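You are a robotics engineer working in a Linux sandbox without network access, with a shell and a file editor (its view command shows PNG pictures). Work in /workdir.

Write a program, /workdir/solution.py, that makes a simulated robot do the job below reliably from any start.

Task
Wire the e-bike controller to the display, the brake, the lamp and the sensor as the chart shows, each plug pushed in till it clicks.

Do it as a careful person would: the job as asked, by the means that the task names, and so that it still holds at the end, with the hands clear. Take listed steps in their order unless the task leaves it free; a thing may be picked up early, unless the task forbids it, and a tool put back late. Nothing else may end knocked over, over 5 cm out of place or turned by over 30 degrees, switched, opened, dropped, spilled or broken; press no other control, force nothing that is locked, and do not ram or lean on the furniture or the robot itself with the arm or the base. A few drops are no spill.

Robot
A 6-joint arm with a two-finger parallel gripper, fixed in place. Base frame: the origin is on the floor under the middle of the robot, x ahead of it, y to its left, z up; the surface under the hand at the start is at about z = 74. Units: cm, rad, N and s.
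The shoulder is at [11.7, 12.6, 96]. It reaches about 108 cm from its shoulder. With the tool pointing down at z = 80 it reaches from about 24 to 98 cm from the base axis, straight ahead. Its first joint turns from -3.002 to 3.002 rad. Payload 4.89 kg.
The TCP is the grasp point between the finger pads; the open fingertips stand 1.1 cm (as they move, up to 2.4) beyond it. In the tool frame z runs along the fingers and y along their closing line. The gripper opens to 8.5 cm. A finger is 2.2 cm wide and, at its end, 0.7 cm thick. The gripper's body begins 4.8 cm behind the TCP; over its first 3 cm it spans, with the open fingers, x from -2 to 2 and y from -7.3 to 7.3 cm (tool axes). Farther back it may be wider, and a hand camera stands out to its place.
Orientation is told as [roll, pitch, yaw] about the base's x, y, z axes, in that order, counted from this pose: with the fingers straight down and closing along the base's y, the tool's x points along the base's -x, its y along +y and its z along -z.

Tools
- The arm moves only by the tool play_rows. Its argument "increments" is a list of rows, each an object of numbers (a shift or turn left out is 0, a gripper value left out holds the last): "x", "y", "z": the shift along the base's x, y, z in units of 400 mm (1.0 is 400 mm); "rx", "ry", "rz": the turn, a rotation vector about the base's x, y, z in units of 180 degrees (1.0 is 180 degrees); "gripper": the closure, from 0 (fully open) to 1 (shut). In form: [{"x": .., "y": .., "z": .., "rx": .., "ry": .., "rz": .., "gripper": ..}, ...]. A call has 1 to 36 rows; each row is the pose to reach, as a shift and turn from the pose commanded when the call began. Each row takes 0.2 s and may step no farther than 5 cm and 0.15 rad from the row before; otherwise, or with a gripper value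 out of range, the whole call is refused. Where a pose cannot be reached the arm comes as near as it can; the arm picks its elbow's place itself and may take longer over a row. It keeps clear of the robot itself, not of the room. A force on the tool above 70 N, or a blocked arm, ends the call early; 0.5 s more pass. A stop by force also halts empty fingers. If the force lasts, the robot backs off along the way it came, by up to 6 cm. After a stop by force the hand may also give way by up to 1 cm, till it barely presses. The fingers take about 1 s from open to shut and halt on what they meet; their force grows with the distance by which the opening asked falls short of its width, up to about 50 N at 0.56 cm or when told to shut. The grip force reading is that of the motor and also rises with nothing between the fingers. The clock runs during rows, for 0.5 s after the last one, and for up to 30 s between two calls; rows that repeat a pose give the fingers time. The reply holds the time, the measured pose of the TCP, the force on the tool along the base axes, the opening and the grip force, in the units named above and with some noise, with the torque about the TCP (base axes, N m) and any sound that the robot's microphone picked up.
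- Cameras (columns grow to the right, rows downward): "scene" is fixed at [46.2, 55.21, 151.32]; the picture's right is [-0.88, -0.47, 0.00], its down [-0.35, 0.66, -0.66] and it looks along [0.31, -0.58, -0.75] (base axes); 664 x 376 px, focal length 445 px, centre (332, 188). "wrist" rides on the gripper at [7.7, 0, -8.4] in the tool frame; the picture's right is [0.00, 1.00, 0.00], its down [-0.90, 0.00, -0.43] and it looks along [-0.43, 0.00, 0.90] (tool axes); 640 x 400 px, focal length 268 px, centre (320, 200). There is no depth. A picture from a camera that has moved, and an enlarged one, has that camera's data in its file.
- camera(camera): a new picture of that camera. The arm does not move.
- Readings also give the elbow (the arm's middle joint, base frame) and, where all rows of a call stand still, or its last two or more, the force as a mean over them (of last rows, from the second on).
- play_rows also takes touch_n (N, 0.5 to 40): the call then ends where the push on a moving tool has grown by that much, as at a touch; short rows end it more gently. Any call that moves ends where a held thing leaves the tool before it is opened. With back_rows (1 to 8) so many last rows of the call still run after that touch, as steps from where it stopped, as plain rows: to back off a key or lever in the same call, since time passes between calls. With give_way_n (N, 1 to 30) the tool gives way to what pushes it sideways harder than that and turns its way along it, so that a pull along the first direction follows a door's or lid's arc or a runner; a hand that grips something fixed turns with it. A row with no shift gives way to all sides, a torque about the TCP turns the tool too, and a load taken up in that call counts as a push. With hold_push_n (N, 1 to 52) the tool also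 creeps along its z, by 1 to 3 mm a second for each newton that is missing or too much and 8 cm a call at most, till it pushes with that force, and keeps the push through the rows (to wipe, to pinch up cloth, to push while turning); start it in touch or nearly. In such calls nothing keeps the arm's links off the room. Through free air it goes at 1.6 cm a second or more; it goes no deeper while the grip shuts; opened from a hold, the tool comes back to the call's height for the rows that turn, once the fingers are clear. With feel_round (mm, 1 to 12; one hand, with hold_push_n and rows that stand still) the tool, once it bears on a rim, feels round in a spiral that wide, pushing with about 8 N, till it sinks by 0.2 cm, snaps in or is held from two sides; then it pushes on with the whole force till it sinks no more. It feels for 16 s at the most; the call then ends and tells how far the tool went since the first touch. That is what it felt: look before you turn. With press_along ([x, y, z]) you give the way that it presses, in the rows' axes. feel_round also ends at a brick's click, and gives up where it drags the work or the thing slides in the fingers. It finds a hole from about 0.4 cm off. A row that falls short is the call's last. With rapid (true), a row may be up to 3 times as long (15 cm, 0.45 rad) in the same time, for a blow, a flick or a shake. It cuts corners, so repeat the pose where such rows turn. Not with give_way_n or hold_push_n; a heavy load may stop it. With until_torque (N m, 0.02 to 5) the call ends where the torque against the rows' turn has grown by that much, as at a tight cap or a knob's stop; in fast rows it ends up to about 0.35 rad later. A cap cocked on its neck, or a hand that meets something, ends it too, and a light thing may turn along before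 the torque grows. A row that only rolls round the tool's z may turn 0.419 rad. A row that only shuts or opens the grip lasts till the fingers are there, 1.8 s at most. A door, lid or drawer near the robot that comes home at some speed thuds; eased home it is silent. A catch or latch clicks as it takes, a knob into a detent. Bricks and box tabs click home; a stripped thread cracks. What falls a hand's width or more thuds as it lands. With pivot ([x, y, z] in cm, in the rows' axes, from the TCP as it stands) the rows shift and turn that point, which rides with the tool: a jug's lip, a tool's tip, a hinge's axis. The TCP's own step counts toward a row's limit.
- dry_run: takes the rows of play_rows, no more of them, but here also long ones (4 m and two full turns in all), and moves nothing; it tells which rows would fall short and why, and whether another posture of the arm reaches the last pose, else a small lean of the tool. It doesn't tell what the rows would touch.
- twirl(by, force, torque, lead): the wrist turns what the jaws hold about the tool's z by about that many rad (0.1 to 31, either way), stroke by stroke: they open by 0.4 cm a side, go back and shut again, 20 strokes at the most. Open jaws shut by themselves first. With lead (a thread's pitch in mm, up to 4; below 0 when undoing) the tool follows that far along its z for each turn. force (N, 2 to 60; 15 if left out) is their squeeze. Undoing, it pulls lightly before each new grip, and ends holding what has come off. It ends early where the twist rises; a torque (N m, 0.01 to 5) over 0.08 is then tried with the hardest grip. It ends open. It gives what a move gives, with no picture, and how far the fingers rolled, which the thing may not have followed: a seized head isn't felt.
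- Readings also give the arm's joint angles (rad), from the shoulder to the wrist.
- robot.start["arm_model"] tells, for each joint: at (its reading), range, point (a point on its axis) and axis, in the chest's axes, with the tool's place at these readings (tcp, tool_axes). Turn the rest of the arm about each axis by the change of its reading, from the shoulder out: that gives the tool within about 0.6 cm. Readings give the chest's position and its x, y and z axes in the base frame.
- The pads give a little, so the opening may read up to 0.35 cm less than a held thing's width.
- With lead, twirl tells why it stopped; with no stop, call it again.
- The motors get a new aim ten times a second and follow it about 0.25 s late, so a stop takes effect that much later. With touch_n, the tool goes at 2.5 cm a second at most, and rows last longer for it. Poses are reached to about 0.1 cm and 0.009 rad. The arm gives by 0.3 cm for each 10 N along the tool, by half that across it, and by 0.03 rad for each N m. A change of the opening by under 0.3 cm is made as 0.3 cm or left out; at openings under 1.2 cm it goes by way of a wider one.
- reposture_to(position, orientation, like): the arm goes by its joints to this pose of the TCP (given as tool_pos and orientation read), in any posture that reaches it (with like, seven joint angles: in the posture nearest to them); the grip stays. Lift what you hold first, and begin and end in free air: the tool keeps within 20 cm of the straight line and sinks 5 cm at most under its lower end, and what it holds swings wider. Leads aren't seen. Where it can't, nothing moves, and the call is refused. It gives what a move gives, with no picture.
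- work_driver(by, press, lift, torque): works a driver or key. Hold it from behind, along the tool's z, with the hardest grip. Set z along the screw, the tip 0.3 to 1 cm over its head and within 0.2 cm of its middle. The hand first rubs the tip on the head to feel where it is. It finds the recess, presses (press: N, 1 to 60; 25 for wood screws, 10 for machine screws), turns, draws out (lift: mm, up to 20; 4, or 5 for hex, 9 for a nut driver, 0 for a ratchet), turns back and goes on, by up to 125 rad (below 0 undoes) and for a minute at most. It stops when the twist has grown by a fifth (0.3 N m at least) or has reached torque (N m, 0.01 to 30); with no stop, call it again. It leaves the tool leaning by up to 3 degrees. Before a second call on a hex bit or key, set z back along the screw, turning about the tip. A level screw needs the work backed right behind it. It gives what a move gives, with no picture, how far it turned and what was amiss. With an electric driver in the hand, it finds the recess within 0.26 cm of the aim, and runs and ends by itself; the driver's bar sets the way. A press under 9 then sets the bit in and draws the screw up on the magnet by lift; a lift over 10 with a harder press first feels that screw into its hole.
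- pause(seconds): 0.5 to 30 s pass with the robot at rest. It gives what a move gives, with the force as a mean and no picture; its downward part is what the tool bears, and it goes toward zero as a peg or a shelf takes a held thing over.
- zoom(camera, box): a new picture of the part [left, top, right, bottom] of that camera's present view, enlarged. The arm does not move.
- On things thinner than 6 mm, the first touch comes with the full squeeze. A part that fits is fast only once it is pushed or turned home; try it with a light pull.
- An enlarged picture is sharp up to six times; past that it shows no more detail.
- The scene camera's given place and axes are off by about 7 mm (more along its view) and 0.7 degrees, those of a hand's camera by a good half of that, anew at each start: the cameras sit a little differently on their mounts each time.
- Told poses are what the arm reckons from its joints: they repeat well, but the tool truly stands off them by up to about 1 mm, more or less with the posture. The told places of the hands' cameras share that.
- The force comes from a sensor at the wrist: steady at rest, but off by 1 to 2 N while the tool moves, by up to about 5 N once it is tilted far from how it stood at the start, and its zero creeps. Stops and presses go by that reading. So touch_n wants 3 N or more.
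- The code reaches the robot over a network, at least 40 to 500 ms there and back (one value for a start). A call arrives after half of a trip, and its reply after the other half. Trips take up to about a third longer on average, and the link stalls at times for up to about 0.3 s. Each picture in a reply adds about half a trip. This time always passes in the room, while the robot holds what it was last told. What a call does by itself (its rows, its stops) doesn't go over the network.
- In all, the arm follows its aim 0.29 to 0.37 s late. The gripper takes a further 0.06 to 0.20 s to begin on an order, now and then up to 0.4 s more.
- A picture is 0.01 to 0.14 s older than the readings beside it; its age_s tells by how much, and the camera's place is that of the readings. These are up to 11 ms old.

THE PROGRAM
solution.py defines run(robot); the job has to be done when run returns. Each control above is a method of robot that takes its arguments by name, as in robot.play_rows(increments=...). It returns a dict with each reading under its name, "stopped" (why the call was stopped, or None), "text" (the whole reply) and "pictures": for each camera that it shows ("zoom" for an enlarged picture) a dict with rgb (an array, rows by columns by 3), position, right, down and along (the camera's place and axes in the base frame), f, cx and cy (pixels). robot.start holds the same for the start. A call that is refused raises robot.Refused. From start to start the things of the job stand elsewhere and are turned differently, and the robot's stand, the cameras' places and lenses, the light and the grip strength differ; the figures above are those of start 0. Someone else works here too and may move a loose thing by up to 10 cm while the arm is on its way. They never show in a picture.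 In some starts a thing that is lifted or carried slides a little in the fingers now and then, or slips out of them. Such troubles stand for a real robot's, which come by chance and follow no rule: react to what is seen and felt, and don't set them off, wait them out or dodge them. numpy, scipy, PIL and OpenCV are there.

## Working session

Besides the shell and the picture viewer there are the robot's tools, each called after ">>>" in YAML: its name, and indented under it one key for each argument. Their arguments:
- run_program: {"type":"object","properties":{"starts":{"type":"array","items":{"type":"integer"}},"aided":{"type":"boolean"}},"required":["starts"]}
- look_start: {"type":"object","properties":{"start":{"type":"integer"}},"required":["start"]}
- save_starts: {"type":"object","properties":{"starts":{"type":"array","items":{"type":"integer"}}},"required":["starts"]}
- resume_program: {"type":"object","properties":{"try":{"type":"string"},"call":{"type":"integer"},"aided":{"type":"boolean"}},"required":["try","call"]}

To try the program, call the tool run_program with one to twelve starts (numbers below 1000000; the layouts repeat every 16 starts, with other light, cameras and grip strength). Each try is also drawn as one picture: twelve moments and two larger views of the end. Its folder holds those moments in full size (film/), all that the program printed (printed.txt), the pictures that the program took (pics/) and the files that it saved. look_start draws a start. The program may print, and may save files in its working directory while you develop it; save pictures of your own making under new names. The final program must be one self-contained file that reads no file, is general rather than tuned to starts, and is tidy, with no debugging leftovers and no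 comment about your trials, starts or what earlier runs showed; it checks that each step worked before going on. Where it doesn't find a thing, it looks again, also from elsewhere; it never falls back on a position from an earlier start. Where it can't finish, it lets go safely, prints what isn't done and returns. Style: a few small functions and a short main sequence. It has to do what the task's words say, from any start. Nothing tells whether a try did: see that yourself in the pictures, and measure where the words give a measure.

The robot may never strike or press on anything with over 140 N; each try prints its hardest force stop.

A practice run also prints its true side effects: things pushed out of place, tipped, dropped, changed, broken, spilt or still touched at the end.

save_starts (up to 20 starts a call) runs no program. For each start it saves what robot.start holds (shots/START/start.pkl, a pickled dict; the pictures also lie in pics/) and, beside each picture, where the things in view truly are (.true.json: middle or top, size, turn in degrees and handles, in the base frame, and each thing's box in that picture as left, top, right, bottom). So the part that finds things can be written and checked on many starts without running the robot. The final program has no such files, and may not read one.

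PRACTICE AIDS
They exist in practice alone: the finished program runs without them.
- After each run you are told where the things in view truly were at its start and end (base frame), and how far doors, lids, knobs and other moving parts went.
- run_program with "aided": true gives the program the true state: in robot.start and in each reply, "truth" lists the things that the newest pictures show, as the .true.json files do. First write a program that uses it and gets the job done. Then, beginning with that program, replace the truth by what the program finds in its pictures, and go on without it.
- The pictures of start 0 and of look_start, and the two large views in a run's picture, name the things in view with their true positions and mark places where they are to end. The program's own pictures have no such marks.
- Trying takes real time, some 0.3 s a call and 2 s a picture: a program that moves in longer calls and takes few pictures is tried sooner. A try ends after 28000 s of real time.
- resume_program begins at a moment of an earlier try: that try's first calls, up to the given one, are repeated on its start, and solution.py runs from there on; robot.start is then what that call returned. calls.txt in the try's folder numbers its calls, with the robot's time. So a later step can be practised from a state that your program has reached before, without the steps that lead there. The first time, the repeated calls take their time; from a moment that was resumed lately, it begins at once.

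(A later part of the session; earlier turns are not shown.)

```bash
cd /workdir && ls && cat core.py
```

```text
__pycache__
build.sh
chart_dev.py
core.py
core1.py
core_v1.py
core_v2.py
core_v3.py
core_v5.py
dev.py
devtail.py
exp_head.py
faulttail.py
m.png
mkresume.py
mont.py
pic.py
pics
runs
sheet.py
sheet0.png
sheet12.png
sheet4.png
sheet8.png
shots
solution.py
start0
summ.py
t_main.py
"""Wire the e-bike controller to its four devices as the chart shows.

The hand camera finds the sockets, the chart and the plugs. The boxes stand in a row along y and face the robot.
Each plug is taken by its body and pushed along x into its socket until it clicks. Lengths are in cm.
"""
from collections import Counter, namedtuple
from dataclasses import dataclass, field
from functools import cached_property
from itertools import product

import cv2
import numpy as np
from scipy.optimize import least_squares, linear_sum_assignment
from scipy.spatial.transform import Rotation

X, Y, Z = np.eye(3)
AXES = ("x", "y", "z", "rx", "ry", "rz")
COLOURS = {"red": (170, 20, 20), "green": (25, 110, 25), "yellow": (220, 160, 15), "blue": (20, 45, 140)}
TABLE = 74.0
SOCKET_HEIGHT, SOCKET_PITCH, RING_RADIUS, HOLE_RADIUS = 2.8, 4.5, 0.95, 0.36
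PLUG_RADIUS, HALF_BODY, CORD_START = 0.65, 1.4, 2.4
BODY = np.array([(x, 0.67 * np.cos(a), 0.67 * np.sin(a))
                 for x in (0.08 - HALF_BODY, HALF_BODY) for a in np.arange(8) * np.pi / 4])
SEATED = np.array([(-back, side * radius, -drop) for side in (-1, 1) for drop in (0, 1.4, 2.8)  # a plug and its shadow
                   for back, radius in ((0.5, 0.7), (1.6, 0.7), (2.8, 0.7), (3.8, 0.3), (5, 0.25), (6, 0.25))])
FINGERTIP = np.array([0, 0, -2.38])  # from the TCP, with the fingers down and nearly shut
TILT = 0.45  # the hand leans back by this much to keep its body off the boxes
MOST_YAW = 2.0  # keeps the wrist's last joint away from its ends

Pose = namedtuple("Pose", "pos rot")  # of a plug: its middle, with x toward the pin
Grasp = namedtuple("Grasp", "cost tip rot opening back heading square")  # only a square one serves for plugging in
Job = namedtuple("Job", "socket mate plug view obstacles")  # plug is None where it stands in the socket already


@dataclass(eq=False)
class Socket:
    colour: str
    owner: str
    pos: np.ndarray = None
    clicked: bool = False
    tries: int = 0
    grasped_at: list = field(default_factory=list)


class Trouble(Exception):
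    """The job cannot go on."""


# Geometry and pictures

def turn(yaw=0.0, tilt=0.0, roll=0.0):
    return Rotation.from_euler("xyz", [roll, -tilt, yaw])


def yaw_of(rot):
    return rot.as_euler("xyz")[2]


def place(pose, points):
    return pose.pos + np.asarray(points) @ pose.rot.as_matrix().T


def grid(middle, across, down, half_width, half_height, step):
    """The points of a rectangle in space, laid out like the pixels of a picture."""
    u, v = (np.arange(-round(half / step), round(half / step) + 1) * step for half in (half_width, half_height))
    return middle + u[None, :, None] * across + v[:, None, None] * down


def match(image, template):
    """How well the template fits with its middle on each pixel."""
    rows, columns = (size // 2 for size in template.shape[:2])
    score = cv2.matchTemplate(image, template.astype(np.float32), cv2.TM_CCOEFF_NORMED)
    return np.pad(score, ((rows, rows), (columns, columns)))


def peak(score):
    return np.unravel_index(score.argmax(), score.shape)


def disc(diameter):
    return cv2.getStructuringElement(cv2.MORPH_ELLIPSE, (int(diameter) | 1,) * 2)


def colour_masks(rgb):
    r, g, b = cv2.split(cv2.GaussianBlur(rgb.astype(np.float32), (0, 0), 1.0))
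    masks = {"red": r > 2.4 * g + 5, "green": g > 1.25 * np.maximum(r, b) + 3,
             "yellow": (g > 3.0 * b + 10) & (g > 0.5 * r) & (g < r), "blue": b > 1.3 * np.maximum(r, g) + 3}
    return {colour: mask.astype(np.uint8) for colour, mask in masks.items()}


class View:
    """A picture of the hand camera, corrected for the shift and turn of the camera on its mount."""

    def __init__(self, picture, mount_error):
        self.picture, self.rgb = picture, picture["rgb"]
        told = np.column_stack([picture[axis] for axis in ("right", "down", "along")])
        self.eye = picture["position"] + told @ mount_error[:3]
        self.axes = told @ Rotation.from_rotvec(mount_error[3:]).as_matrix()

    def pixel(self, points):
        local = (points - self.eye) @ self.axes
        return local[..., :2] / local[..., 2:] * self.picture["f"] + (self.picture["cx"], self.picture["cy"])

    def scale(self, point):
        return self.picture["f"] / ((point - self.eye) @ self.axes[:, 2])

    def sample(self, image, points):
        uv = (self.pixel(points) - 0.5).astype(np.float32)
        return cv2.remap(np.asarray(image, np.float32), uv[..., 0], uv[..., 1], cv2.INTER_LINEAR)

    def silhouette(self, points):
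        mask = np.zeros(self.rgb.shape[:2], np.uint8)
        return cv2.fillConvexPoly(mask, cv2.convexHull(self.pixel(points).reshape(-1, 2).astype(np.int32)), 1)

    @cached_property
    def masks(self):
        return colour_masks(self.rgb)

    def without(self, colour):
        """The mask of all leads but one."""
        return np.max([mask for other, mask in self.masks.items() if other != colour], axis=0)


class Hand:
    """The robot, steered by the point between its fingertips."""

    def __init__(self, robot):
        self.robot, self.reading = robot, robot.start
        self.mount_error, self.sounds = np.zeros(6), Counter()

    @property
    def rot(self):
        return Rotation.from_euler("xyz", self.reading["orientation"])

    @property
    def tip(self):
        return self.reading["tool_pos"] + self.rot.apply(FINGERTIP)

    @property
    def holding(self):
        return 0.2 < self.reading["opening"] < 2 and self.reading["gripper_force"] > 10

    def change(self, tip, rot):
        shift = tip - rot.apply(FINGERTIP) - self.reading["tool_pos"]
        return np.r_[shift / 40, (rot * self.rot.inv()).as_rotvec() / np.pi]

    def reaches(self, tip, rot):
        reply = self.robot.dry_run(increments=[dict(zip(AXES, self.change(tip, rot)))])
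        if "every row" not in reply["text"]: note("dry", reply["text"][:120].replace("\n", "|"))  # DEV
        return "every row is in reach" in reply["text"]

    def move(self, tip, rot=None, opening=None, step=4.0, rest=1, **options):
        """Go straight to a pose; tell whether nothing stopped the way."""
        change = self.change(np.asarray(tip), self.rot if rot is None else rot)
        count = min(int(max(40 * np.linalg.norm(change[:3]) / step, np.pi * np.linalg.norm(change[3:]) / 0.12)) + 1, 34)
        grip = {} if opening is None else {"gripper": 1 - opening / 8.5}
        rows = [dict(zip(AXES, min(row / count, 1) * change), **grip) for row in range(1, count + rest + 1)]
        self.reading = self.robot.play_rows(increments=rows, **options)
        self.sounds.update(sound for sound in ("snap", "pop") if sound in (self.reading.get("heard") or ""))
        return not self.reading["stopped"]

    def grip(self, opening):
        self.move(self.tip, opening=opening, rest=2)

    def look(self, point, width):
        """An enlarged view that spans `width` around a point."""
        start = self.robot.start
        camera = View(start["pictures"]["wrist"], self.mount_error)
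        home = Pose(np.array(start["tool_pos"]), Rotation.from_euler("xyz", start["orientation"]))
        point = place(home, self.rot.inv().apply(point - self.reading["tool_pos"]))
        size = np.array(camera.rgb.shape[1::-1])
        half = size * np.clip(width * camera.scale(point) / size[0], 1 / 6, 1) / 2
        middle = np.clip(camera.pixel(point), half, size - half)
        box = [int(edge) for edge in (*(middle - half), *(middle + half))]
        return View(self.robot.zoom(camera="wrist", box=box)["pictures"]["zoom"], self.mount_error)

    def look_from(self, point, rot, distance, width):
        self.move(point + distance * rot.apply(Z), rot)
        return self.look(point, width)


# Finding the sockets and reading the chart

def ring_row(middle):
    return middle + np.outer([1.5, 0.5, -0.5, -1.5], SOCKET_PITCH * Y)


def find_controller(hand):
    """Roughly the middle of the controller's row of coloured rings."""
    face = grid(np.zeros(3), Y, X, 8.2, 1.0, 0.2)
    template = np.full(face.shape, (30.0, 22, 15))
    for ring, colour in zip(ring_row(np.zeros(3)), COLOURS.values()):
        template[np.linalg.norm(face - ring, axis=-1) < RING_RADIUS] = 0.55 * np.array(colour)
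    for x, y in ((63, 0), (56, 22), (56, -22), (46, 0)):
        hand.move([x, y, TABLE + 26], turn(tilt=0.5), opening=8.5)
        points = grid(np.array([x + 24, y, TABLE + SOCKET_HEIGHT]), Y, X, 45, 28, 0.2)
        view = hand.look(points.mean(axis=(0, 1)), 200)
        score = match(np.sqrt(view.sample(view.rgb, points)), cv2.blur(np.sqrt(template), (3, 3)))
        note("controller", points[peak(score)], score.max())  # DEV
        if score.max() > 0.6:
            return points[peak(score)]
    raise Trouble("the controller was not found")


def find_ring(view, guess, across, upward, step):
    """The middle of a socket's ring near a guess on the boxes' face, or None."""
    margin = RING_RADIUS + 0.25
    points = grid(guess, Y, -Z, across + margin, upward + margin, step)
    patch = np.sqrt(view.sample(view.rgb, points))
    contrast = np.linalg.norm(patch - np.percentile(patch, 35, axis=(0, 1)), axis=-1).astype(np.float32)
    radius = np.linalg.norm(grid(np.zeros(3), Y, Z, margin, margin, step), axis=-1)
    score = match(contrast, np.clip(np.minimum(RING_RADIUS - radius, radius - HOLE_RADIUS) / 0.1 + 0.5, 0, 1))
    if across > 2: note("  ring", points[peak(score)] - guess, score.max())  # DEV
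    return points[peak(score)] if score.max() > 0.65 else None


def calibrate(hand, middle):
    """Fit the camera's mount and the controller's exact middle to views of its rings from all round."""
    pictures = [hand.look_from(middle, rot, distance, 24).picture for rot, distance in (
        (turn(0, 0.5), 18), (turn(0.6, 0.5), 10), (turn(0, 0.1), 10), (turn(-0.6, 0.5), 10),
        (turn(0, 0.7, 0.4), 10), (turn(0, 0.7, -0.4), 10), (turn(0, TILT), 8))]

    def misfit(unknown, sightings):
        return np.concatenate([(View(picture, unknown[:6]).pixel(ring_row(unknown[6:])[index]) - pixel)
                               / picture["f"] * 1000 for picture, index, pixel in sightings])

    for leeway, fewest in ((2.0, 8), (0.6, 16)):
        sightings = []
        for picture, (index, guess) in product(pictures, enumerate(ring_row(middle))):
            view = View(picture, hand.mount_error)
            ring = find_ring(view, guess, leeway, leeway, 0.02)
            if ring is not None:
                sightings.append((picture, index, view.pixel(ring)))
        if len(sightings) < fewest:
            raise Trouble("the controller's sockets could not be measured")
        fit = least_squares(misfit, np.r_[hand.mount_error, middle], args=(sightings,), loss="soft_l1", x_scale="jac")
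        hand.mount_error, middle = fit.x[:6], fit.x[6:]
        note("CAL" if fewest > 8 else "cal1", len(sightings), fit.x[:3], fit.x[3:6] * 1000, fit.x[6:], np.abs(fit.fun).mean(), np.abs(fit.fun).max())  # DEV
    return middle


def word(patch):
    """The light letters on a dark plate, cut out and brought to one size."""
    grey = patch.mean(axis=-1)
    rows, columns = grey.shape
    level = np.percentile(grey[rows // 3:-rows // 3, columns // 4:-columns // 4], (10, 90)).mean()
    _, labels, stats, _ = cv2.connectedComponentsWithStats((grey > level).astype(np.uint8))
    surround = np.r_[0, labels[0], labels[-1], labels[:, 0], labels[:, -1]]
    letters = ~np.isin(labels, surround) & (stats[labels, cv2.CC_STAT_HEIGHT] > rows / 4)
    left, top, width, height = cv2.boundingRect(letters.astype(np.uint8))
    cut = letters[top:top + height + 1, left:left + width + 1].astype(np.float32)
    cut = cv2.blur(cv2.resize(cut, (80, 20), interpolation=cv2.INTER_AREA), (3, 3))
    return (cut - cut.mean()).ravel() / (np.linalg.norm(cut - cut.mean()) + 1e-6)


def find_devices(hand, middle):
    """Search the row on both sides of the controller for four sockets; give their places and labels."""
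    places, labels = [], []
    for (tilt, distance), offset in product(((TILT, 12), (0.75, 15)), (30, 18, -18, -30, -42, 42)):
        guess = middle + offset * Y
        view = hand.look_from(guess, turn(0, tilt), distance, 20)
        ring = find_ring(view, guess, 6.5, 0.4, 0.04)
        if ring is not None and all(abs(ring[1] - other[1]) > 4 for other in places):
            places.append(np.r_[ring[:2], middle[2]])
            labels.append(word(view.sample(view.rgb, grid(ring + 2.35 * Z, -Y, -Z, 3.55, 1.2, 0.03))))
        if len(places) == len(COLOURS):
            return np.array(places), np.array(labels)
    raise Trouble("not all four devices were found")


def chart_words(view):
    """The word that each coloured line of the chart leads to."""
    light = view.rgb.min(axis=-1)
    paper = cv2.blur(((light > 0.6 * view.rgb.max(axis=-1)) & (light > 60)).astype(np.float32), (1, 15)) > 0.35
    ends = []
    for mask in colour_masks(cv2.erode(view.rgb, np.ones((5, 1)))).values():  # thickened, lest the paper pales them
        _, labels = cv2.connectedComponents(mask)
        line = np.argwhere(labels == np.bincount(labels[paper & (mask > 0)], minlength=1).argmax())[:, ::-1]
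        ends += [line[abs(line[:, 0] - edge) < 3].mean(axis=0) for edge in (line[:, 0].max(), line[:, 0].min())]
    tops = 80 * np.argsort(np.argsort([-row for _, row in ends[::2]]))
    warp, _ = cv2.findHomography(np.array(ends), np.array([(x, top + 40.0) for top in tops for x in (-280, 20)]))
    plates = cv2.warpPerspective(view.rgb, np.eye(3) if warp is None else warp, (260, 320))
    return np.array([word(plates[top:top + 80]) for top in tops])


def read_chart(hand, middle, labels):
    """For each colour, the index of the device whose label the chart names."""
    for aside, back, tilt in ((0, 12, 1.0), (-10, 10, 0.9), (10, 10, 0.9), (0, 22, 1.05)):
        hand.move(middle + [-back, aside, 22], turn(-0.025 * aside, tilt))
        likeness = chart_words(hand.look(middle + [24, 0, 10], 58 + back)) @ labels.T
        colours, devices = linear_sum_assignment(likeness, maximize=True)
        note("chart", devices, likeness[colours, devices])  # DEV
        if (likeness[colours, devices] > 0.5).sum() >= len(COLOURS) - 1:
            return devices
    raise Trouble("the chart could not be read")


def find_sockets(hand, sockets):
    """Give each socket its place; return the controller's middle."""
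    middle = calibrate(hand, find_controller(hand))
    places, labels = find_devices(hand, middle)
    for socket, pos in zip(sockets, [*ring_row(middle), *places[read_chart(hand, middle, labels)]]):
        socket.pos = pos
    return middle


# Finding the plugs

def spot_plugs(view, lead, points):
    """The plugs of a lead, likeliest first: a thick body with a dark boot and the cord behind it."""
< truncated lines 342-419 >
... 90), (3, -9, 30, 90))[attempt % 3]
    leads, jobs = list(zip(sockets[:len(COLOURS)], sockets[len(COLOURS):])), []
    confirming = all(socket.clicked for socket in sockets)
    obstacles = np.reshape([socket.pos + SEATED for socket in sockets if socket.clicked], (-1, 3))
    for side in (1, -1) if hand.tip[1] > middle[1] else (-1, 1):
        here = [lead for lead in leads if (lead[1].pos[1] - middle[1]) * side > 0]
        if confirming or not all(socket.clicked for lead in here for socket in lead):
            centre = middle + [-13, 16 * side, PLUG_RADIUS - SOCKET_HEIGHT]
            hand.move(centre + [forward, outward * side, height], turn(), opening=8.5)
            view, points = hand.look(centre, width), grid(centre, Y, X, 38, 18, 0.15)
            jobs += [job for lead in here for job in lead_jobs(view, lead, points, obstacles)]
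    return jobs


# Taking and carrying a plug

def follow_lead(view, colour, plug):
    """Poses on the plug and on the cord behind it, by their distance back from the plug's middle."""
    poses = {back: Pose(place(plug, -back * X), plug.rot) for back in (0, -0.5, 0.5, 1.0, 1.6)}
    pose = Pose(place(plug, [-CORD_START, 0, -0.35]), plug.rot)
    cord = cv2.GaussianBlur(view.masks[colour].astype(np.float32), (0, 0), 0.12 * view.scale(plug.pos))
    for step in range(1, 9):
        bends = [Pose(pose.pos, pose.rot * turn(bend)) for bend in np.linspace(-0.7, 0.7, 21)]
        shares = view.sample(cord, np.array([place(bend, np.outer([0.6, 1, 1.4], -X)) for bend in bends])).mean(axis=1)
        if shares.max() < 0.3:
            break
        bend = bends[shares.argmax()]
        pose = poses[CORD_START + step] = Pose(place(bend, -X), bend.rot)
    return poses


def collides(job, pose, opening):
    """Whether the hand, coming down to a pose of its fingertips, would meet the boxes or a plug in its socket."""
    finger = opening / 2 + 0.8
    heights, depths, widths = (0, 1.5, 4.5, 7), (1.1, 1.1, 2, 2), (finger, finger + 0.6, finger + 1.6, 6.6)
    outline = [(x * depth, y * width, height) for height, depth, width in zip(heights, depths, widths)
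               for x, y in product((-1, 1), repeat=2)] + list(product((-10.5, -5), (-2.5, 2.5), (8,)))  # and the camera
    ahead, _, above = (place(pose, outline) - job.socket.pos).T
    x, y, z = ((job.obstacles - pose.pos) @ pose.rot.as_matrix()).T
    return ((ahead > np.where(above < 4.5, -0.25, 1.0)).any()
            or ((abs(x) < np.interp(z, heights, depths)) & (abs(y) < np.interp(z, heights, widths))).any())


def grasps(job):
    """The ways to take a plug or its cord, best first: square, with no other lead in the way, and not tried before."""
    view, colour, floor, options = job.view, job.socket.colour, job.socket.pos[2] - SOCKET_HEIGHT, []
    outside = 1 - cv2.dilate(view.silhouette(place(job.plug, BODY)), disc(0.4 * view.scale(job.plug.pos)))
    foreign, clutter = np.float32(view.without(colour)), np.float32(view.without(colour) | view.masks[colour] & outside)
    for (back, pose), skew, (tilt, flip) in product(follow_lead(view, colour, job.plug).items(),
                                                    (0, -0.25, 0.25, -0.5, 0.5), ((TILT, 0), (0, 0), (0, np.pi))):
        level, opening = pose.rot * turn(skew + flip), 2.3 + 3.4 * abs(skew)
        tip = np.r_[pose.pos[:2], floor + (0.13 if back < CORD_START else 0.05) + 1.1 * np.sin(tilt)]
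        if abs(yaw_of(level)) > MOST_YAW or collides(job, Pose(tip, level * turn(0, tilt)), opening):
            continue
        jaws = grid([-0.2, 0, floor + 0.4 - tip[2]], Y, X, opening / 2 + 0.95, 1.4, 0.1)
        points, between = place(Pose(tip, level), jaws), abs(jaws[..., 1]) < PLUG_RADIUS
        overlap = np.where(between, 3 * view.sample(foreign, points), view.sample(clutter, points)).sum()
        repeats = sum(np.linalg.norm(tip - earlier) < 1.5 for earlier in job.socket.grasped_at)
        square = back == 0 and tilt == TILT
        cost = (0.01 * overlap + 0.5 * repeats + 0.4 * (not square) + 0.6 * (back > CORD_START)
                + 0.3 * np.sqrt(abs(back)) + 0.5 * abs(skew) + 0.2 * flip + 0.1 * (tilt == 0))
        options.append(Grasp(cost, tip, level * turn(0, tilt), opening, back, yaw_of(pose.rot), square))
    return sorted(options, key=lambda grasp: grasp.cost)


def best_grasp(hand, job):
    options = [grasp for grasp in grasps(job) if abs(yaw_of(grasp.rot) - yaw_of(hand.rot)) < MOST_YAW]
    return next((grasp for grasp in options[:25] if hand.reaches(grasp.tip, grasp.rot)), None)


def pick_up(hand, job):
    """Take the job's plug, after a close look. Gives the grasp and the plug's middle in the hand, or None."""
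    grasp = rough = best_grasp(hand, job)
    if rough is None:
        return None
    hand.move(rough.tip + 12 * Z, rough.rot, opening=rough.opening)
    if rough.back < CORD_START:
        hand.move(rough.tip + 7 * Z, rough.rot)
        view = hand.look(job.plug.pos, 11)
        job = job._replace(view=view, plug=refine(view, job.socket.colour, job.plug))
        grasp = job.plug and best_grasp(hand, job)
    job.socket.grasped_at.append((grasp or rough).tip)
    if grasp is None:
        return None
    note("  grasp", grasp.cost, grasp.back, grasp.tip, (job.plug.rot.inv() * grasp.rot).as_euler("xyz"), grasp.opening, yaw_of(grasp.rot))  # DEV
    if hand.move(grasp.tip + 4 * Z, grasp.rot, opening=grasp.opening, step=1, rest=2, touch_n=10):
        hand.move(grasp.tip, grasp.rot, step=0.4, touch_n=5)
    if hand.tip[2] < grasp.tip[2] + PLUG_RADIUS:
        hand.grip(0)
    note("  closed", hand.tip - grasp.tip, hand.reading["opening"], hand.reading["gripper_force"], hand.reading["wrist_force"])  # DEV
    if not hand.holding:
        return None
    square = grasp.square and abs(hand.reading["opening"] - 2 * PLUG_RADIUS) < 0.14
    return grasp._replace(square=square), hand.rot.inv().apply(job.plug.pos - hand.tip) * (1, 0, 1)


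def carry(hand, tip, rot, socket):
    """Take what is held to a pose, just over the other plugs, or back if it snags; tell whether it arrived."""
    origin, height = Pose(hand.tip, hand.rot), socket.pos[2] + 2.8
    if (hand.move([min(hand.tip[0], socket.pos[0] - 4), hand.tip[1], height], step=1, touch_n=8)
            and hand.move([*tip[:2], height], rot, step=1.5, touch_n=8)):
        hand.move(tip, rot, step=1, touch_n=8)
    elif hand.holding:
        note("  SNAG")  # DEV
        hand.move(*origin, step=1, touch_n=8)
        hand.grip(2.5)
    return hand.holding


def draw_out(hand, job, grasp):
    """Draw a plug into the open by its cord, low down: lifted, it would dangle and twist the cord."""
    x, y, z = grasp.tip + Z - 4.5 * X - 4.5 * turn(grasp.heading).apply(X)
    note("  DRAW", x, y)  # DEV
    hand.move(grasp.tip + Z, step=0.5, touch_n=6)
    hand.move([max(x, job.socket.pos[0] - 19), y, z], step=0.5, touch_n=6)
    hand.move(0.75 * hand.tip + 0.25 * grasp.tip, step=0.5, touch_n=6)  # part way back, to leave no cord taut


def lay_down(hand, job, grasp):
    """Put the plug on a free patch before its socket, pointing at the boxes."""
    points = grid(job.socket.pos + [-10.5, 0, PLUG_RADIUS - SOCKET_HEIGHT], Y, X, 12, 9, 0.25)
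    others = job.view.sample(job.view.without(job.socket.colour), points)
    ahead, aside, _ = np.moveaxis(points - job.socket.pos, -1, 0)
    cost = 30 * cv2.blur(others, (19, 31)) + 0.05 * abs(aside) + 0.02 * abs(ahead + 9)
    cost += 0.5 * (np.linalg.norm(points - job.plug.pos, axis=-1) < 2)
    cost[(abs(ahead + 10.5) > 4) | (abs(aside) > 7)] = np.inf
    x, y, _ = points[peak(-cost)]
    yaw = np.clip(np.pi * round((yaw_of(grasp.rot) - grasp.heading) / np.pi), -MOST_YAW, MOST_YAW)
    note("  LAY", x, y, yaw)  # DEV
    carry(hand, [x - grasp.back, y, grasp.tip[2] + 0.05], turn(yaw - yaw_of(grasp.rot)) * grasp.rot, job.socket)


def let_go(hand):
    """Open a little, draw the fingers straight back and rise over the boxes; tell whether they came free."""
    hand.grip(2.5)
    hand.move(hand.tip + 3 * hand.rot.apply(Z), step=1, touch_n=6)
    for _ in range(6):
        if hand.move([*hand.tip[:2], max(hand.tip[2], TABLE + 16)], step=1.5, touch_n=6):
            return True
        note("  HOOKED")  # DEV
        pull = np.array(hand.reading["wrist_force"])  # of a taut cord, which drops off once it is given slack
        hand.move(hand.tip + 3 * pull / max(np.linalg.norm(pull), 3), step=1, touch_n=6)
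    return False


# Plugging in

def has_slid(hand, colour, held):
    """Whether the cord's start or the body's nose shows elsewhere along the plug's line than in a true grasp."""
    plug = Pose(hand.tip + hand.rot.apply(held), hand.rot * turn(0, -TILT))
    view = hand.look(plug.pos, 7)
    strip = grid(0.5 * Z, Y, X, 0.15, 4.5, 0.02)
    coloured = view.sample(view.masks[colour], place(plug, strip)).mean(axis=1) > 0.5
    edges = strip[1:, 0, 0][coloured[:-1] & ~coloured[1:]]
    note("  marks", colour, [min(edges, key=lambda e: abs(e - m), default=9) - m for m in (-2.8, 1.75)], truth(colour, plug.pos), hand.reading["opening"])  # DEV
    return not all((abs(edges - mark) < 0.4).any() for mark in (-2.8, 1.75))


def press(hand, end, limit):
    """Push toward `end` in short steps, steering against the arm's sag, up to a click or a force; then ease off."""
    snaps, unloaded, strain = hand.sounds["snap"], hand.reading["wrist_force"][0], np.zeros(3)
    for _ in range(16):
        clicked = hand.sounds["snap"] > snaps  # one more step after the click takes the plug to its stop
        aim = np.r_[hand.tip[0] + 0.3, end[1:]]
        hand.move(aim, turn(0, TILT))
        strain += aim - hand.tip
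        if clicked or unloaded - hand.reading["wrist_force"][0] > limit or hand.tip[0] > end[0]:
            break
    note("  press", limit, hand.sounds["snap"] > snaps, hand.tip - end, unloaded - hand.reading["wrist_force"][0], strain, truth_near(hand.tip))  # DEV
    hand.move(hand.tip - 0.85 * strain)
    note("    eased", hand.reading["wrist_force"])  # DEV
    return hand.sounds["snap"] > snaps


def push_home(hand, socket):
    """Push a plug that stands in its socket by the back of its body, where the fingers cannot slip."""
    home = socket.pos + [-2 * HALF_BODY - 0.9, 0, -0.75]
    if not hand.move(home - 1.25 * X, turn(0, TILT), step=0.5, touch_n=6):
        return False
    hand.grip(0.8)
    return press(hand, home + 0.5 * X, 52) or abs(hand.tip[0] - home[0]) < 0.2


def plug_in(hand, socket, held):
    """Take the held plug to its socket and push it in; where it will not click, end holding it clear of the box."""
    rot = turn(0, TILT)
    seat = socket.pos + [-HALF_BODY, 0, 0.05] - rot.apply(held)
    if not carry(hand, seat - 4.8 * X, rot, socket) or (has_slid(hand, socket.colour, held) and socket.tries % 3):
        return False
    for miss in (0 * Z, 0.2 * Z, -0.2 * Z, 0.25 * Y, -0.25 * Y):
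        hand.move(seat + miss - 1.4 * X, rot, step=1)
        if press(hand, seat + miss + 0.4 * X, 0.5 * hand.reading["gripper_force"]):
            return True
        if not hand.holding:
            return False
        if hand.tip[0] > seat[0] - 0.75:  # the pin is in, but the socket is too stiff for the pads' friction
            hand.grip(2.2)
            if push_home(hand, socket):
                return True
            hand.grip(2.2)
            hand.move(seat - 0.5 * X, rot, step=0.5, touch_n=6)
            hand.grip(0)
            break
    hand.move(seat - 3 * X, rot, step=0.5)
    return False


# The job

def is_blocked(job, jobs):
    """Whether another loose plug lies where this one's cord would come to lie."""
    offsets = [job.socket.pos - other.plug.pos for other in jobs if other is not job and other.plug]
    return any(ahead < 12 and abs(aside) < 2.6 for ahead, aside, _ in offsets)


def burden(job, jobs):
    """Low for what is best done next: a plug that lies free or close to the boxes, on a short or half-done lead.

    A lead's controller end goes first: the stiff cord would else push that plug in among its neighbours.
    """
    if job.plug is None:
        return 0
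    grasp = min((grasp.cost for grasp in grasps(job)), default=9)
    order = 0 if job.mate.clicked else 0.3 if job.socket.owner == "controller" else 3.5
    span, room = abs(job.socket.pos[1] - job.mate.pos[1]), min(job.socket.pos[0] - job.plug.pos[0], 3)
    return grasp + order + 4 * is_blocked(job, jobs) + 0.1 * span + 0.25 * room + 0.3 * job.socket.tries


def work_on(hand, job, blocked):
    """Plug one plug in, or else leave it lying better; tell whether it clicked."""
    if job.plug is None:
        hand.move(job.socket.pos + [-5, 0, 12], turn(0, TILT), opening=2.2)
        return push_home(hand, job.socket)
    taken = pick_up(hand, job)
    if taken:
        grasp, held = taken
        if grasp.back > CORD_START:
            draw_out(hand, job, grasp)
        elif grasp.square and not blocked and plug_in(hand, job.socket, held):
            return True
        elif hand.holding:
            lay_down(hand, job, grasp)
    return False


def wire(hand, middle, sockets):
    """Look, do the easiest job and look again, until every plug has clicked and is seen in its socket."""
    misses = 0
    for _ in range(60):
        if hand.sounds.pop("pop", 0):  # some plug came loose, so each is pushed home again
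            for socket in sockets:
                socket.clicked, socket.tries = False, 0
        jobs = survey(hand, middle, sockets, misses)
        if all(socket.clicked for socket in sockets):
            return
        misses = 0 if jobs else misses + 1
        if misses > 5:
            raise Trouble("a plug was not found")
        if jobs:
            note("JOBS", [(j.socket.colour, j.socket.owner[0], burden(j, jobs), is_blocked(j, jobs)) for j in jobs])  # DEV
            job = min(jobs, key=lambda job: burden(job, jobs))
            job.socket.tries += 1
            note("DO", job.socket.colour, job.socket.owner, job.socket.tries, job.plug and job.plug.pos - job.socket.pos, hand.reading["clock"])  # DEV
            job.socket.clicked = work_on(hand, job, is_blocked(job, jobs) and job.socket.tries == 1)
            if not let_go(hand):
                raise Trouble("a cord hangs on the fingers")
    raise Trouble("a plug would not go in")


def run(robot):
    robot = Spy(robot)  # DEV
    hand = Hand(robot)
    sockets = [Socket(colour, owner) for owner in ("controller", "device") for colour in COLOURS]
    try:
        wire(hand, find_sockets(hand, sockets), sockets)
        print("All eight plugs have clicked and stand in their sockets.")
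    except (Trouble, robot.Refused) as trouble:
        if hand.holding:
            hand.move([*hand.tip[:2], TABLE + 1], step=0.5, touch_n=5)
        let_go(hand)
        print(f"Stopped: {trouble}. Not plugged in:",
              ", ".join(f"{socket.colour} lead at its {socket.owner}" for socket in sockets if not socket.clicked))
```

```bash
cd /workdir; cat build.sh; cat summ.py; cat pic.py; cat mont.py; cat mkresume.py; cat devtail.py; cat faulttail.py
```

```text
#!/bin/sh
# build.sh dev | final
if [ "$1" = final ]; then grep -v '# DEV$' core.py > solution.py; else cat core.py devtail.py > solution.py; fi
python3 -m py_compile solution.py && wc -l solution.py
import sys,glob,re
for d in sorted(glob.glob(f'runs/{sys.argv[1]}_start*'),key=lambda d:int(d.split('start')[1])):
    L=open(d+'/log.txt').read().split('\n')
    g=lambda k:[l for l in L if k in l]
    marks=[max(abs(float(x)) for x in re.search(r'\(([^)]*)\)',l).group(1).split()) for l in g(' marks ')]
    rings=[float(l.split()[-1]) for l in g(' ring ')]
    ch=[min(map(float,re.findall(r'\[([^\]]*)\]',l)[1].split())) for l in g(' chart ')]
    ev=[l for l in g('EVENT') if 'snap' not in l]
    print(d[5:],'DO',len(g(' DO ')),'lay',len(g(' LAY ')),'snag',len(g('SNAG'))+len(g('HOOKED')),'cord',sum(float(l.split()[3])>2.4 for l in g(' grasp ')),'shoulder',len(g('press 52')),'pressF',sum('False' in l for l in g(' press ')),
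      'slid',sum(m>.4 for m in marks),'ev',len(ev),'pop',len(g('pop')),'dry',len(g(' dry ')),'| ctl',[l.split()[-1] for l in g(' controller [')],'cal',g(' CAL ')[0].split()[2],g(' CAL ')[0].split()[-1],'ring',min(rings),len(rings),'chart',ch,
      'grip',min([float(l.split(']')[1].split()[1]) for l in g(' closed ')],default=0))
import sys,glob,re
# pic.py run call... -> picture files of those zoom calls
d='runs/'+sys.argv[1]
calls=[int(l.split()[0]) for l in open(d+'/calls.txt') if l.split()[-1]=='zoom']
fs=sorted(glob.glob(d+'/pics/*zoom.png'))
for c in map(int,sys.argv[2:]):
    i=max(k for k,x in enumerate(calls) if x<=c); print(fs[i])
import sys
from PIL import Image
out=sys.argv[1];cols=int(sys.argv[2]);fs=sys.argv[3:]
ims=[Image.open(f).convert('RGB') for f in fs]
w=max(i.width for i in ims);h=max(i.height for i in ims)
M=Image.new('RGB',(w*cols,h*((len(ims)+cols-1)//cols)))
for k,i in enumerate(ims):M.paste(i,(k%cols*w,k//cols*h))
M.save(out)
# mkresume.py RUN_startK "open sockets e.g. blue:controller,yellow:controller" -> solution.py that skips find_sockets
import sys,re
import numpy as np
log=open(f'runs/{sys.argv[1]}/log.txt').read()
n=[np.array(x.split(),float) for x in re.findall(r'\[([^\]]*)\]',[l for l in log.split('\n') if 'CAL' in l][0])]
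tail=f'''
_old_init = Spy.__init__
def _init(s, r):
    _old_init(s, r); s.start = {{**r.start, "pictures": r.camera(camera="wrist")["pictures"]}}
Spy.__init__ = _init
def find_sockets(hand, sockets):
    hand.mount_error = np.array({list(map(float,np.r_[n[0],n[1]/1000]))}); middle = np.array({list(map(float,n[2]))})
    for s, pos in zip(sockets, [*ring_row(middle), *(middle + o * Y for o in (19, 31.5, -31.5, -19))]):
        s.pos = pos; s.clicked = s.colour + ":" + s.owner not in {sys.argv[2]!r}
    {sys.argv[3] if len(sys.argv)>3 else 'pass'}
    return middle
'''
open('solution.py','w').write(open('core.py').read()+open('devtail.py').read()+tail)


# ---- development hooks ----
_LOG = []
_SPY = []
def _fmt(x):
    if isinstance(x, np.ndarray): return '[' + ' '.join('%.2f' % v for v in x.ravel()) + ']'
    if isinstance(x, (float, np.floating)): return '%.2f' % x
    if isinstance(x, (list, tuple)): return '(' + ' '.join(_fmt(v) for v in x) + ')'
    return str(x)
def note(*a):
    with open('log.txt', 'a') as f: f.write(('%3d ' % _SPY[0].n if _SPY else '') + ' '.join(_fmt(x) for x in a) + '\n')
def truth(c, pos):
    T = [t for t in (_SPY[0].last.get('truth', []) if _SPY else []) if t['name'] == c + ' plug']
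    if not T: return ''
    t = min(T, key=lambda t: np.linalg.norm(np.array(t['centre']) - pos))
    return 'TRUE', np.array(t['centre']) - pos, int((t['yaw'] + 270) % 360 - 180), t['tilt']
class Spy:
    def __init__(s, r): s.r = r; s.start = r.start; s.Refused = r.Refused; s.last = r.start; s.n = 0; _SPY.append(s)
    def __getattr__(s, n):
        f = getattr(s.r, n)
        def g(**k):
            s.n += 1
            x = f(**k)
            if x.get('truth'): s.last = x
            if n == 'play_rows' and (x.get('heard') or x.get('stopped')) and k.get('touch_n', 0) < 20:
                note('    EVENT', x.get('heard'), (x.get('stopped') or '')[:110], x['tool_pos'], x['wrist_force'])
            return x
        return g
def truth_near(pos):
    T = [t for t in _SPY[0].last.get('truth', []) if t['name'].endswith(' plug')]
    if not T: return ''
    t = min(T, key=lambda t: np.linalg.norm(np.array(t['centre']) - pos))
    return 'TRUE', np.array(t['centre']), int((t['yaw'] + 270) % 360 - 180), t['tilt']

# ---- dev only: faults of my own making, to exercise the recovery code ----
_carry, _best = carry, best_grasp
_F = {}
def _rng(hand):
    if 'rng' not in _F:
        _F['rng'] = np.random.default_rng(int(abs(hand.mount_error[0]) * 1e3)); _F['left'] = 6
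    return _F['rng']
def carry(hand, tip, rot, socket):
    rng = _rng(hand); u = rng.random()
    if _F['left'] and u < 0.3:
        _F['left'] -= 1; f = rng.random(); note("  FAULT drop", f)
        h = socket.pos[2] + 2.8
        hand.move([min(hand.tip[0], socket.pos[0] - 4), hand.tip[1], h], step=1, touch_n=8)
        hand.move(hand.tip + f * (np.r_[tip[:2], h] - hand.tip), step=1.5, touch_n=8)
        hand.grip(3); hand.grip(0)
        return hand.holding
    if _F['left'] and u < 0.5:
        _F['left'] -= 1; a = rng.uniform(-np.pi, np.pi); d = rng.uniform(5, 10)
        to = hand.tip + d * np.array([np.cos(a), np.sin(a), 0]); to[0] = np.clip(to[0], socket.pos[0] - 17, socket.pos[0] - 4)
        note("  FAULT move", to - hand.tip)
        _carry(hand, to, turn(rng.uniform(-0.7, 0.7), TILT), socket)
        hand.grip(2.5)
        return False
    return _carry(hand, tip, rot, socket)
_pick = pick_up
def pick_up(hand, job):
    taken = _pick(hand, job); rng = _rng(hand)
    if taken and taken[0].square and rng.random() < 0.25:
        off = np.array([rng.uniform(-0.7, 0.7), 0, rng.uniform(-0.35, 0.35)]); note("  FAULT slide", off)
        hand.grip(2.0); hand.move(hand.tip + hand.rot.apply(X) * [1, 1, 0] * off[0] + Z * abs(off[2]), step=0.4, touch_n=5); hand.grip(0)
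    return taken
```

```bash
cd /workdir && sed -n 305,400p core.py
```

```text
# Finding the plugs

def spot_plugs(view, lead, points):
    """The plugs of a lead, likeliest first: a thick body with a dark boot and the cord behind it."""
    mask = view.masks[lead[0].colour].copy()
    mask[view.silhouette(grid(lead[0].pos, Y, Z, 1.1, 1.1, 1.1)) > 0] = 0
    plan = view.sample(mask, points) * (points[..., 0] < lead[0].pos[0] + 3)
    dark = (view.sample(view.rgb, points).max(axis=-1) < 50) * (1 - plan)
    kernel = grid(np.zeros(3), Y, X, 3.6, 3.6, points[1, 0, 0] - points[0, 0, 0])

    def likeness(yaw):
        along, across, _ = np.moveaxis(kernel @ turn(yaw).as_matrix(), -1, 0)

        def share(image, back, front, inner, outer):
            zone = (back < along) & (along < front) & (inner <= abs(across)) & (abs(across) < outer)
            return cv2.filter2D(image, -1, zone / zone.sum())

        body = share(plan, -1.2, 1.2, 0, 0.55)
        return (body > 0.65) * (body - share(plan, -1.3, 1.3, 0.9, 1.3) + 0.5 * share(dark, -2.3, -1.7, 0, 0.3)
                                + 0.5 * share(plan, -3.5, -2.7, 0, 0.3) - 0.5 * share(plan, 2.0, 3.0, 0, 0.5))

    yaws = np.radians(np.arange(-180, 180, 7.5))
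    scores, plugs = np.array([likeness(yaw) for yaw in yaws]), []
    while scores.max() > 0.95:
        index, row, column = peak(scores)
        plugs.append(Pose(points[row, column], turn(yaws[index])))
        note("  spot", lead[0].colour, plugs[-1].pos, np.degrees(yaws[index]), scores.max(), truth(lead[0].colour, plugs[-1].pos))  # DEV
        scores[:, np.linalg.norm(points - plugs[-1].pos, axis=-1) < 1.8] = 0
    return plugs


def refine(view, colour, plug):
    """Fit the body's outline to a close view; None if no plug lies there."""
    mask, scale = view.masks[colour], view.scale(plug.pos)
    _, labels = cv2.connectedComponents(cv2.morphologyEx(mask, cv2.MORPH_OPEN, disc(0.65 * scale)))
    touched = labels[view.silhouette(place(plug, 0.7 * BODY)) > 0]
    blob = cv2.dilate(np.isin(labels, touched[touched > 0]).astype(np.uint8), disc(0.4 * scale)) & mask
    if not blob.any():
        return None
    tail, nose = view.pixel(place(plug, [-X, X]))
    angles = np.arctan2(*(nose - tail)[::-1]) + np.radians(np.arange(-110, 111, 5))  # the boot hides the rear edge
    directions = np.array([np.cos(angles), np.sin(angles)])
    seen = ((cv2.findNonZero(blob)[:, 0] + 0.5) @ directions).max(axis=0)

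    def moved(change):
        return Pose(plug.pos + [*change[:2], 0], plug.rot * turn(change[2]))

    def misfit(change):
        return ((view.pixel(place(moved(change), BODY)) @ directions).max(axis=0) - seen) / scale

    fit = least_squares(misfit, np.zeros(3), loss="soft_l1", f_scale=0.03)
    note("  refine", moved(fit.x).pos, np.degrees(moved(fit.x).rot.as_euler("xyz")[2]), np.abs(fit.fun).mean(), truth(colour, plug.pos))  # DEV
    return moved(fit.x) if np.abs(fit.fun).mean() < 0.2 else None


def is_filled(view, socket):
    """Whether a plug stands in the socket. One that lies just below looks alike, so every other try doubts it."""
    body = view.sample(view.masks[socket.colour], grid(socket.pos + [-1.9, 0, 0.3], Y, X, 0.3, 0.6, 0.1))
    if body.mean() > 0.1 or socket.clicked: note("  filled?", socket.colour, socket.owner, body.mean(), socket.clicked)  # DEV
    return body.mean() > 0.6 and (socket.clicked or socket.tries % 2 == 0)


def lead_jobs(view, lead, points, obstacles):
    """Pair the loose plugs of a lead with its empty sockets, and name the filled ones that have yet to click."""
    filled = [socket for socket in lead if is_filled(view, socket)]
    for socket in lead:
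        socket.clicked &= socket in filled
    mate = dict(zip(lead, lead[::-1]))
    jobs = [Job(socket, mate[socket], None, view, obstacles) for socket in filled if not socket.clicked]
    empty = sorted(set(lead) - set(filled), key=lambda socket: socket.pos[1])
    plugs = [plug for plug in (spot_plugs(view, lead, points) if empty else []) if all(
        np.linalg.norm(view.pixel(plug.pos) - view.pixel(socket.pos - HALF_BODY * X)) > 1.5 * view.scale(plug.pos)
        for socket in filled)]
    plugs = sorted(plugs[:len(empty)], key=lambda plug: plug.pos[1])
    if len(plugs) == 1:
        empty.sort(key=lambda socket: abs(socket.pos[1] - plugs[0].pos[1]))
    return jobs + [Job(socket, mate[socket], plug, view, obstacles) for socket, plug in zip(empty, plugs)]


def survey(hand, middle, sockets, attempt):
    """Look down on each side of the controller that has work left, or on both to confirm; list the jobs."""
    forward, outward, height, width = ((0, 0, 23, 56), (5, 9, 26, 90), (3, -9, 30, 90))[attempt % 3]
    leads, jobs = list(zip(sockets[:len(COLOURS)], sockets[len(COLOURS):])), []
    confirming = all(socket.clicked for socket in sockets)
    obstacles = np.reshape([socket.pos + SEATED for socket in sockets if socket.clicked], (-1, 3))
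    for side in (1, -1) if hand.tip[1] > middle[1] else (-1, 1):
        here = [lead for lead in leads if (lead[1].pos[1] - middle[1]) * side > 0]
        if confirming or not all(socket.clicked for lead in here for socket in lead):
            centre = middle + [-13, 16 * side, PLUG_RADIUS - SOCKET_HEIGHT]
            hand.move(centre + [forward, outward * side, height], turn(), opening=8.5)
            view, points = hand.look(centre, width), grid(centre, Y, X, 38, 18, 0.15)
            jobs += [job for lead in here for job in lead_jobs(view, lead, points, obstacles)]
    return jobs
```

```bash
cd /workdir && tail -60 runs/030_start48/log.txt | cut -c1-220; ls runs/030_start48 runs/030_start48/pics | tail -30
```

```text
289   marks yellow (-0.20 -0.15) (TRUE [0.07 -0.00 -0.02] 0 90) 1.27
295     EVENT snap  (83.84 -29.50 78.93) (-11.80 0.20 -3.20)
296   press 24.55 True [-0.56 -0.00 -0.02] 17.20 [0.59 0.05 0.09] (TRUE [85.00 -29.50 76.80] 0 90)
297     eased (-3.20 0.20 -2.80)
302   filled? red controller 1.00 True
302   filled? red device 1.00 True
302   spot green [79.03 34.40 74.65] -7.50 1.88 (TRUE [-0.23 -0.20 0.05] -10 90)
302 JOBS ((green d 7.18 False))
302 DO green device 1 [-7.45 0.83 -2.15] 572.90
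306   refine [78.76 34.36 74.65] -9.38 0.04 (TRUE [-0.23 -0.20 0.05] -10 90)
307   grasp 0.00 0 [78.76 34.36 74.61] [0.00 -0.45 -0.00] 2.30 -0.16
310   closed [0.02 0.04 0.04] 1.27 49.00 (-1.80 0.40 -1.10)
310   FAULT move [2.64 4.75 0.00]
319   filled? red controller 1.00 True
319   filled? red device 1.00 True
319   spot green [81.73 39.05 74.65] -15.00 1.81 (TRUE [-0.23 0.05 -0.05] -15 90)
319 JOBS ((green d 7.48 False))
319 DO green device 2 [-4.75 5.48 -2.15] 609.10
323   refine [81.45 39.25 74.65] -14.80 0.04 (TRUE [-0.23 0.05 -0.05] -15 90)
324   grasp 0.00 0 [81.45 39.25 74.61] [0.00 -0.45 -0.00] 2.30 -0.26
327   closed [-0.01 -0.00 0.07] 1.27 48.50 (-1.60 0.30 -0.60)
327   FAULT slide [0.62 0.00 -0.11]
334   marks green (-0.66 -0.77) (TRUE [-0.48 -0.00 -0.08] 1 90) 1.27
334   LAY 77.48 33.57 0.00
342   filled? red controller 1.00 True
342   filled? red device 1.00 True
342   spot green [77.08 33.80 74.65] -7.50 1.84 (TRUE [-0.18 -0.20 -0.05] -12 90)
342 JOBS ((green d 7.78 False))
342 DO green device 3 [-9.40 0.23 -2.15] 655.30
346   refine [76.84 33.64 74.65] -10.77 0.03 (TRUE [-0.18 -0.20 -0.05] -12 90)
347   grasp 0.00 0 [76.84 33.64 74.61] [0.00 -0.45 0.00] 2.30 -0.19
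350   closed [0.01 -0.03 -0.02] 1.27 48.70 (-1.50 0.20 -0.90)
354   marks green (-0.06 -0.01) (TRUE [0.12 0.01 -0.02] -1 90) 1.27
361     EVENT snap  (83.84 33.53 78.89) (-17.80 -2.20 -1.60)
362   press 24.70 True [-0.56 -0.06 -0.03] 24.10 [0.86 0.14 0.21] (TRUE [85.00 33.50 76.80] -1 90)
363     eased (-5.00 -0.60 -0.60)
368   filled? red controller 1.00 True
368   filled? red device 1.00 True
368   filled? green device 1.00 True
368   spot green [86.53 34.70 74.65] 0.00 1.88 (TRUE [-1.53 -1.20 2.15] -1 91)
370   filled? red controller 1.00 True
370   filled? red device 1.00 True
370   filled? green device 1.00 True
370   spot green [86.08 34.10 74.65] 0.00 1.87 (TRUE [-1.08 -0.60 2.15] -1 91)
372   filled? red controller 1.00 True
372   filled? red device 1.00 True
372   filled? green device 1.00 True
372   spot green [86.08 35.00 74.65] 0.00 1.80 (TRUE [-1.08 -1.50 2.15] -1 91)
374   filled? red controller 1.00 True
374   filled? red device 1.00 True
374   filled? green device 1.00 True
374   spot green [86.53 34.70 74.65] 0.00 1.87 (TRUE [-1.53 -1.20 2.15] -1 91)
376   filled? red controller 1.00 True
376   filled? red device 1.00 True
376   filled? green device 1.00 True
376   spot green [85.93 33.95 74.65] 0.00 1.79 (TRUE [-0.93 -0.45 2.15] -1 91)
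378   filled? red controller 1.00 True
378   filled? red device 1.00 True
378   filled? green device 1.00 True
378   spot green [85.78 35.00 74.65] 0.00 1.76 (TRUE [-0.78 -1.50 2.15] -1 91)
333_zoom.json
333_zoom.png
347_zoom.json
347_zoom.png
351_zoom.json
351_zoom.png
365_zoom.json
365_zoom.png
369_zoom.json
369_zoom.png
381_zoom.json
381_zoom.png
389_zoom.json
389_zoom.png
393_zoom.json
393_zoom.png
402_zoom.json
402_zoom.png
416_zoom.json
416_zoom.png
418_zoom.json
418_zoom.png
421_zoom.json
421_zoom.png
423_zoom.json
423_zoom.png
425_zoom.json
425_zoom.png
427_zoom.json
427_zoom.png
```

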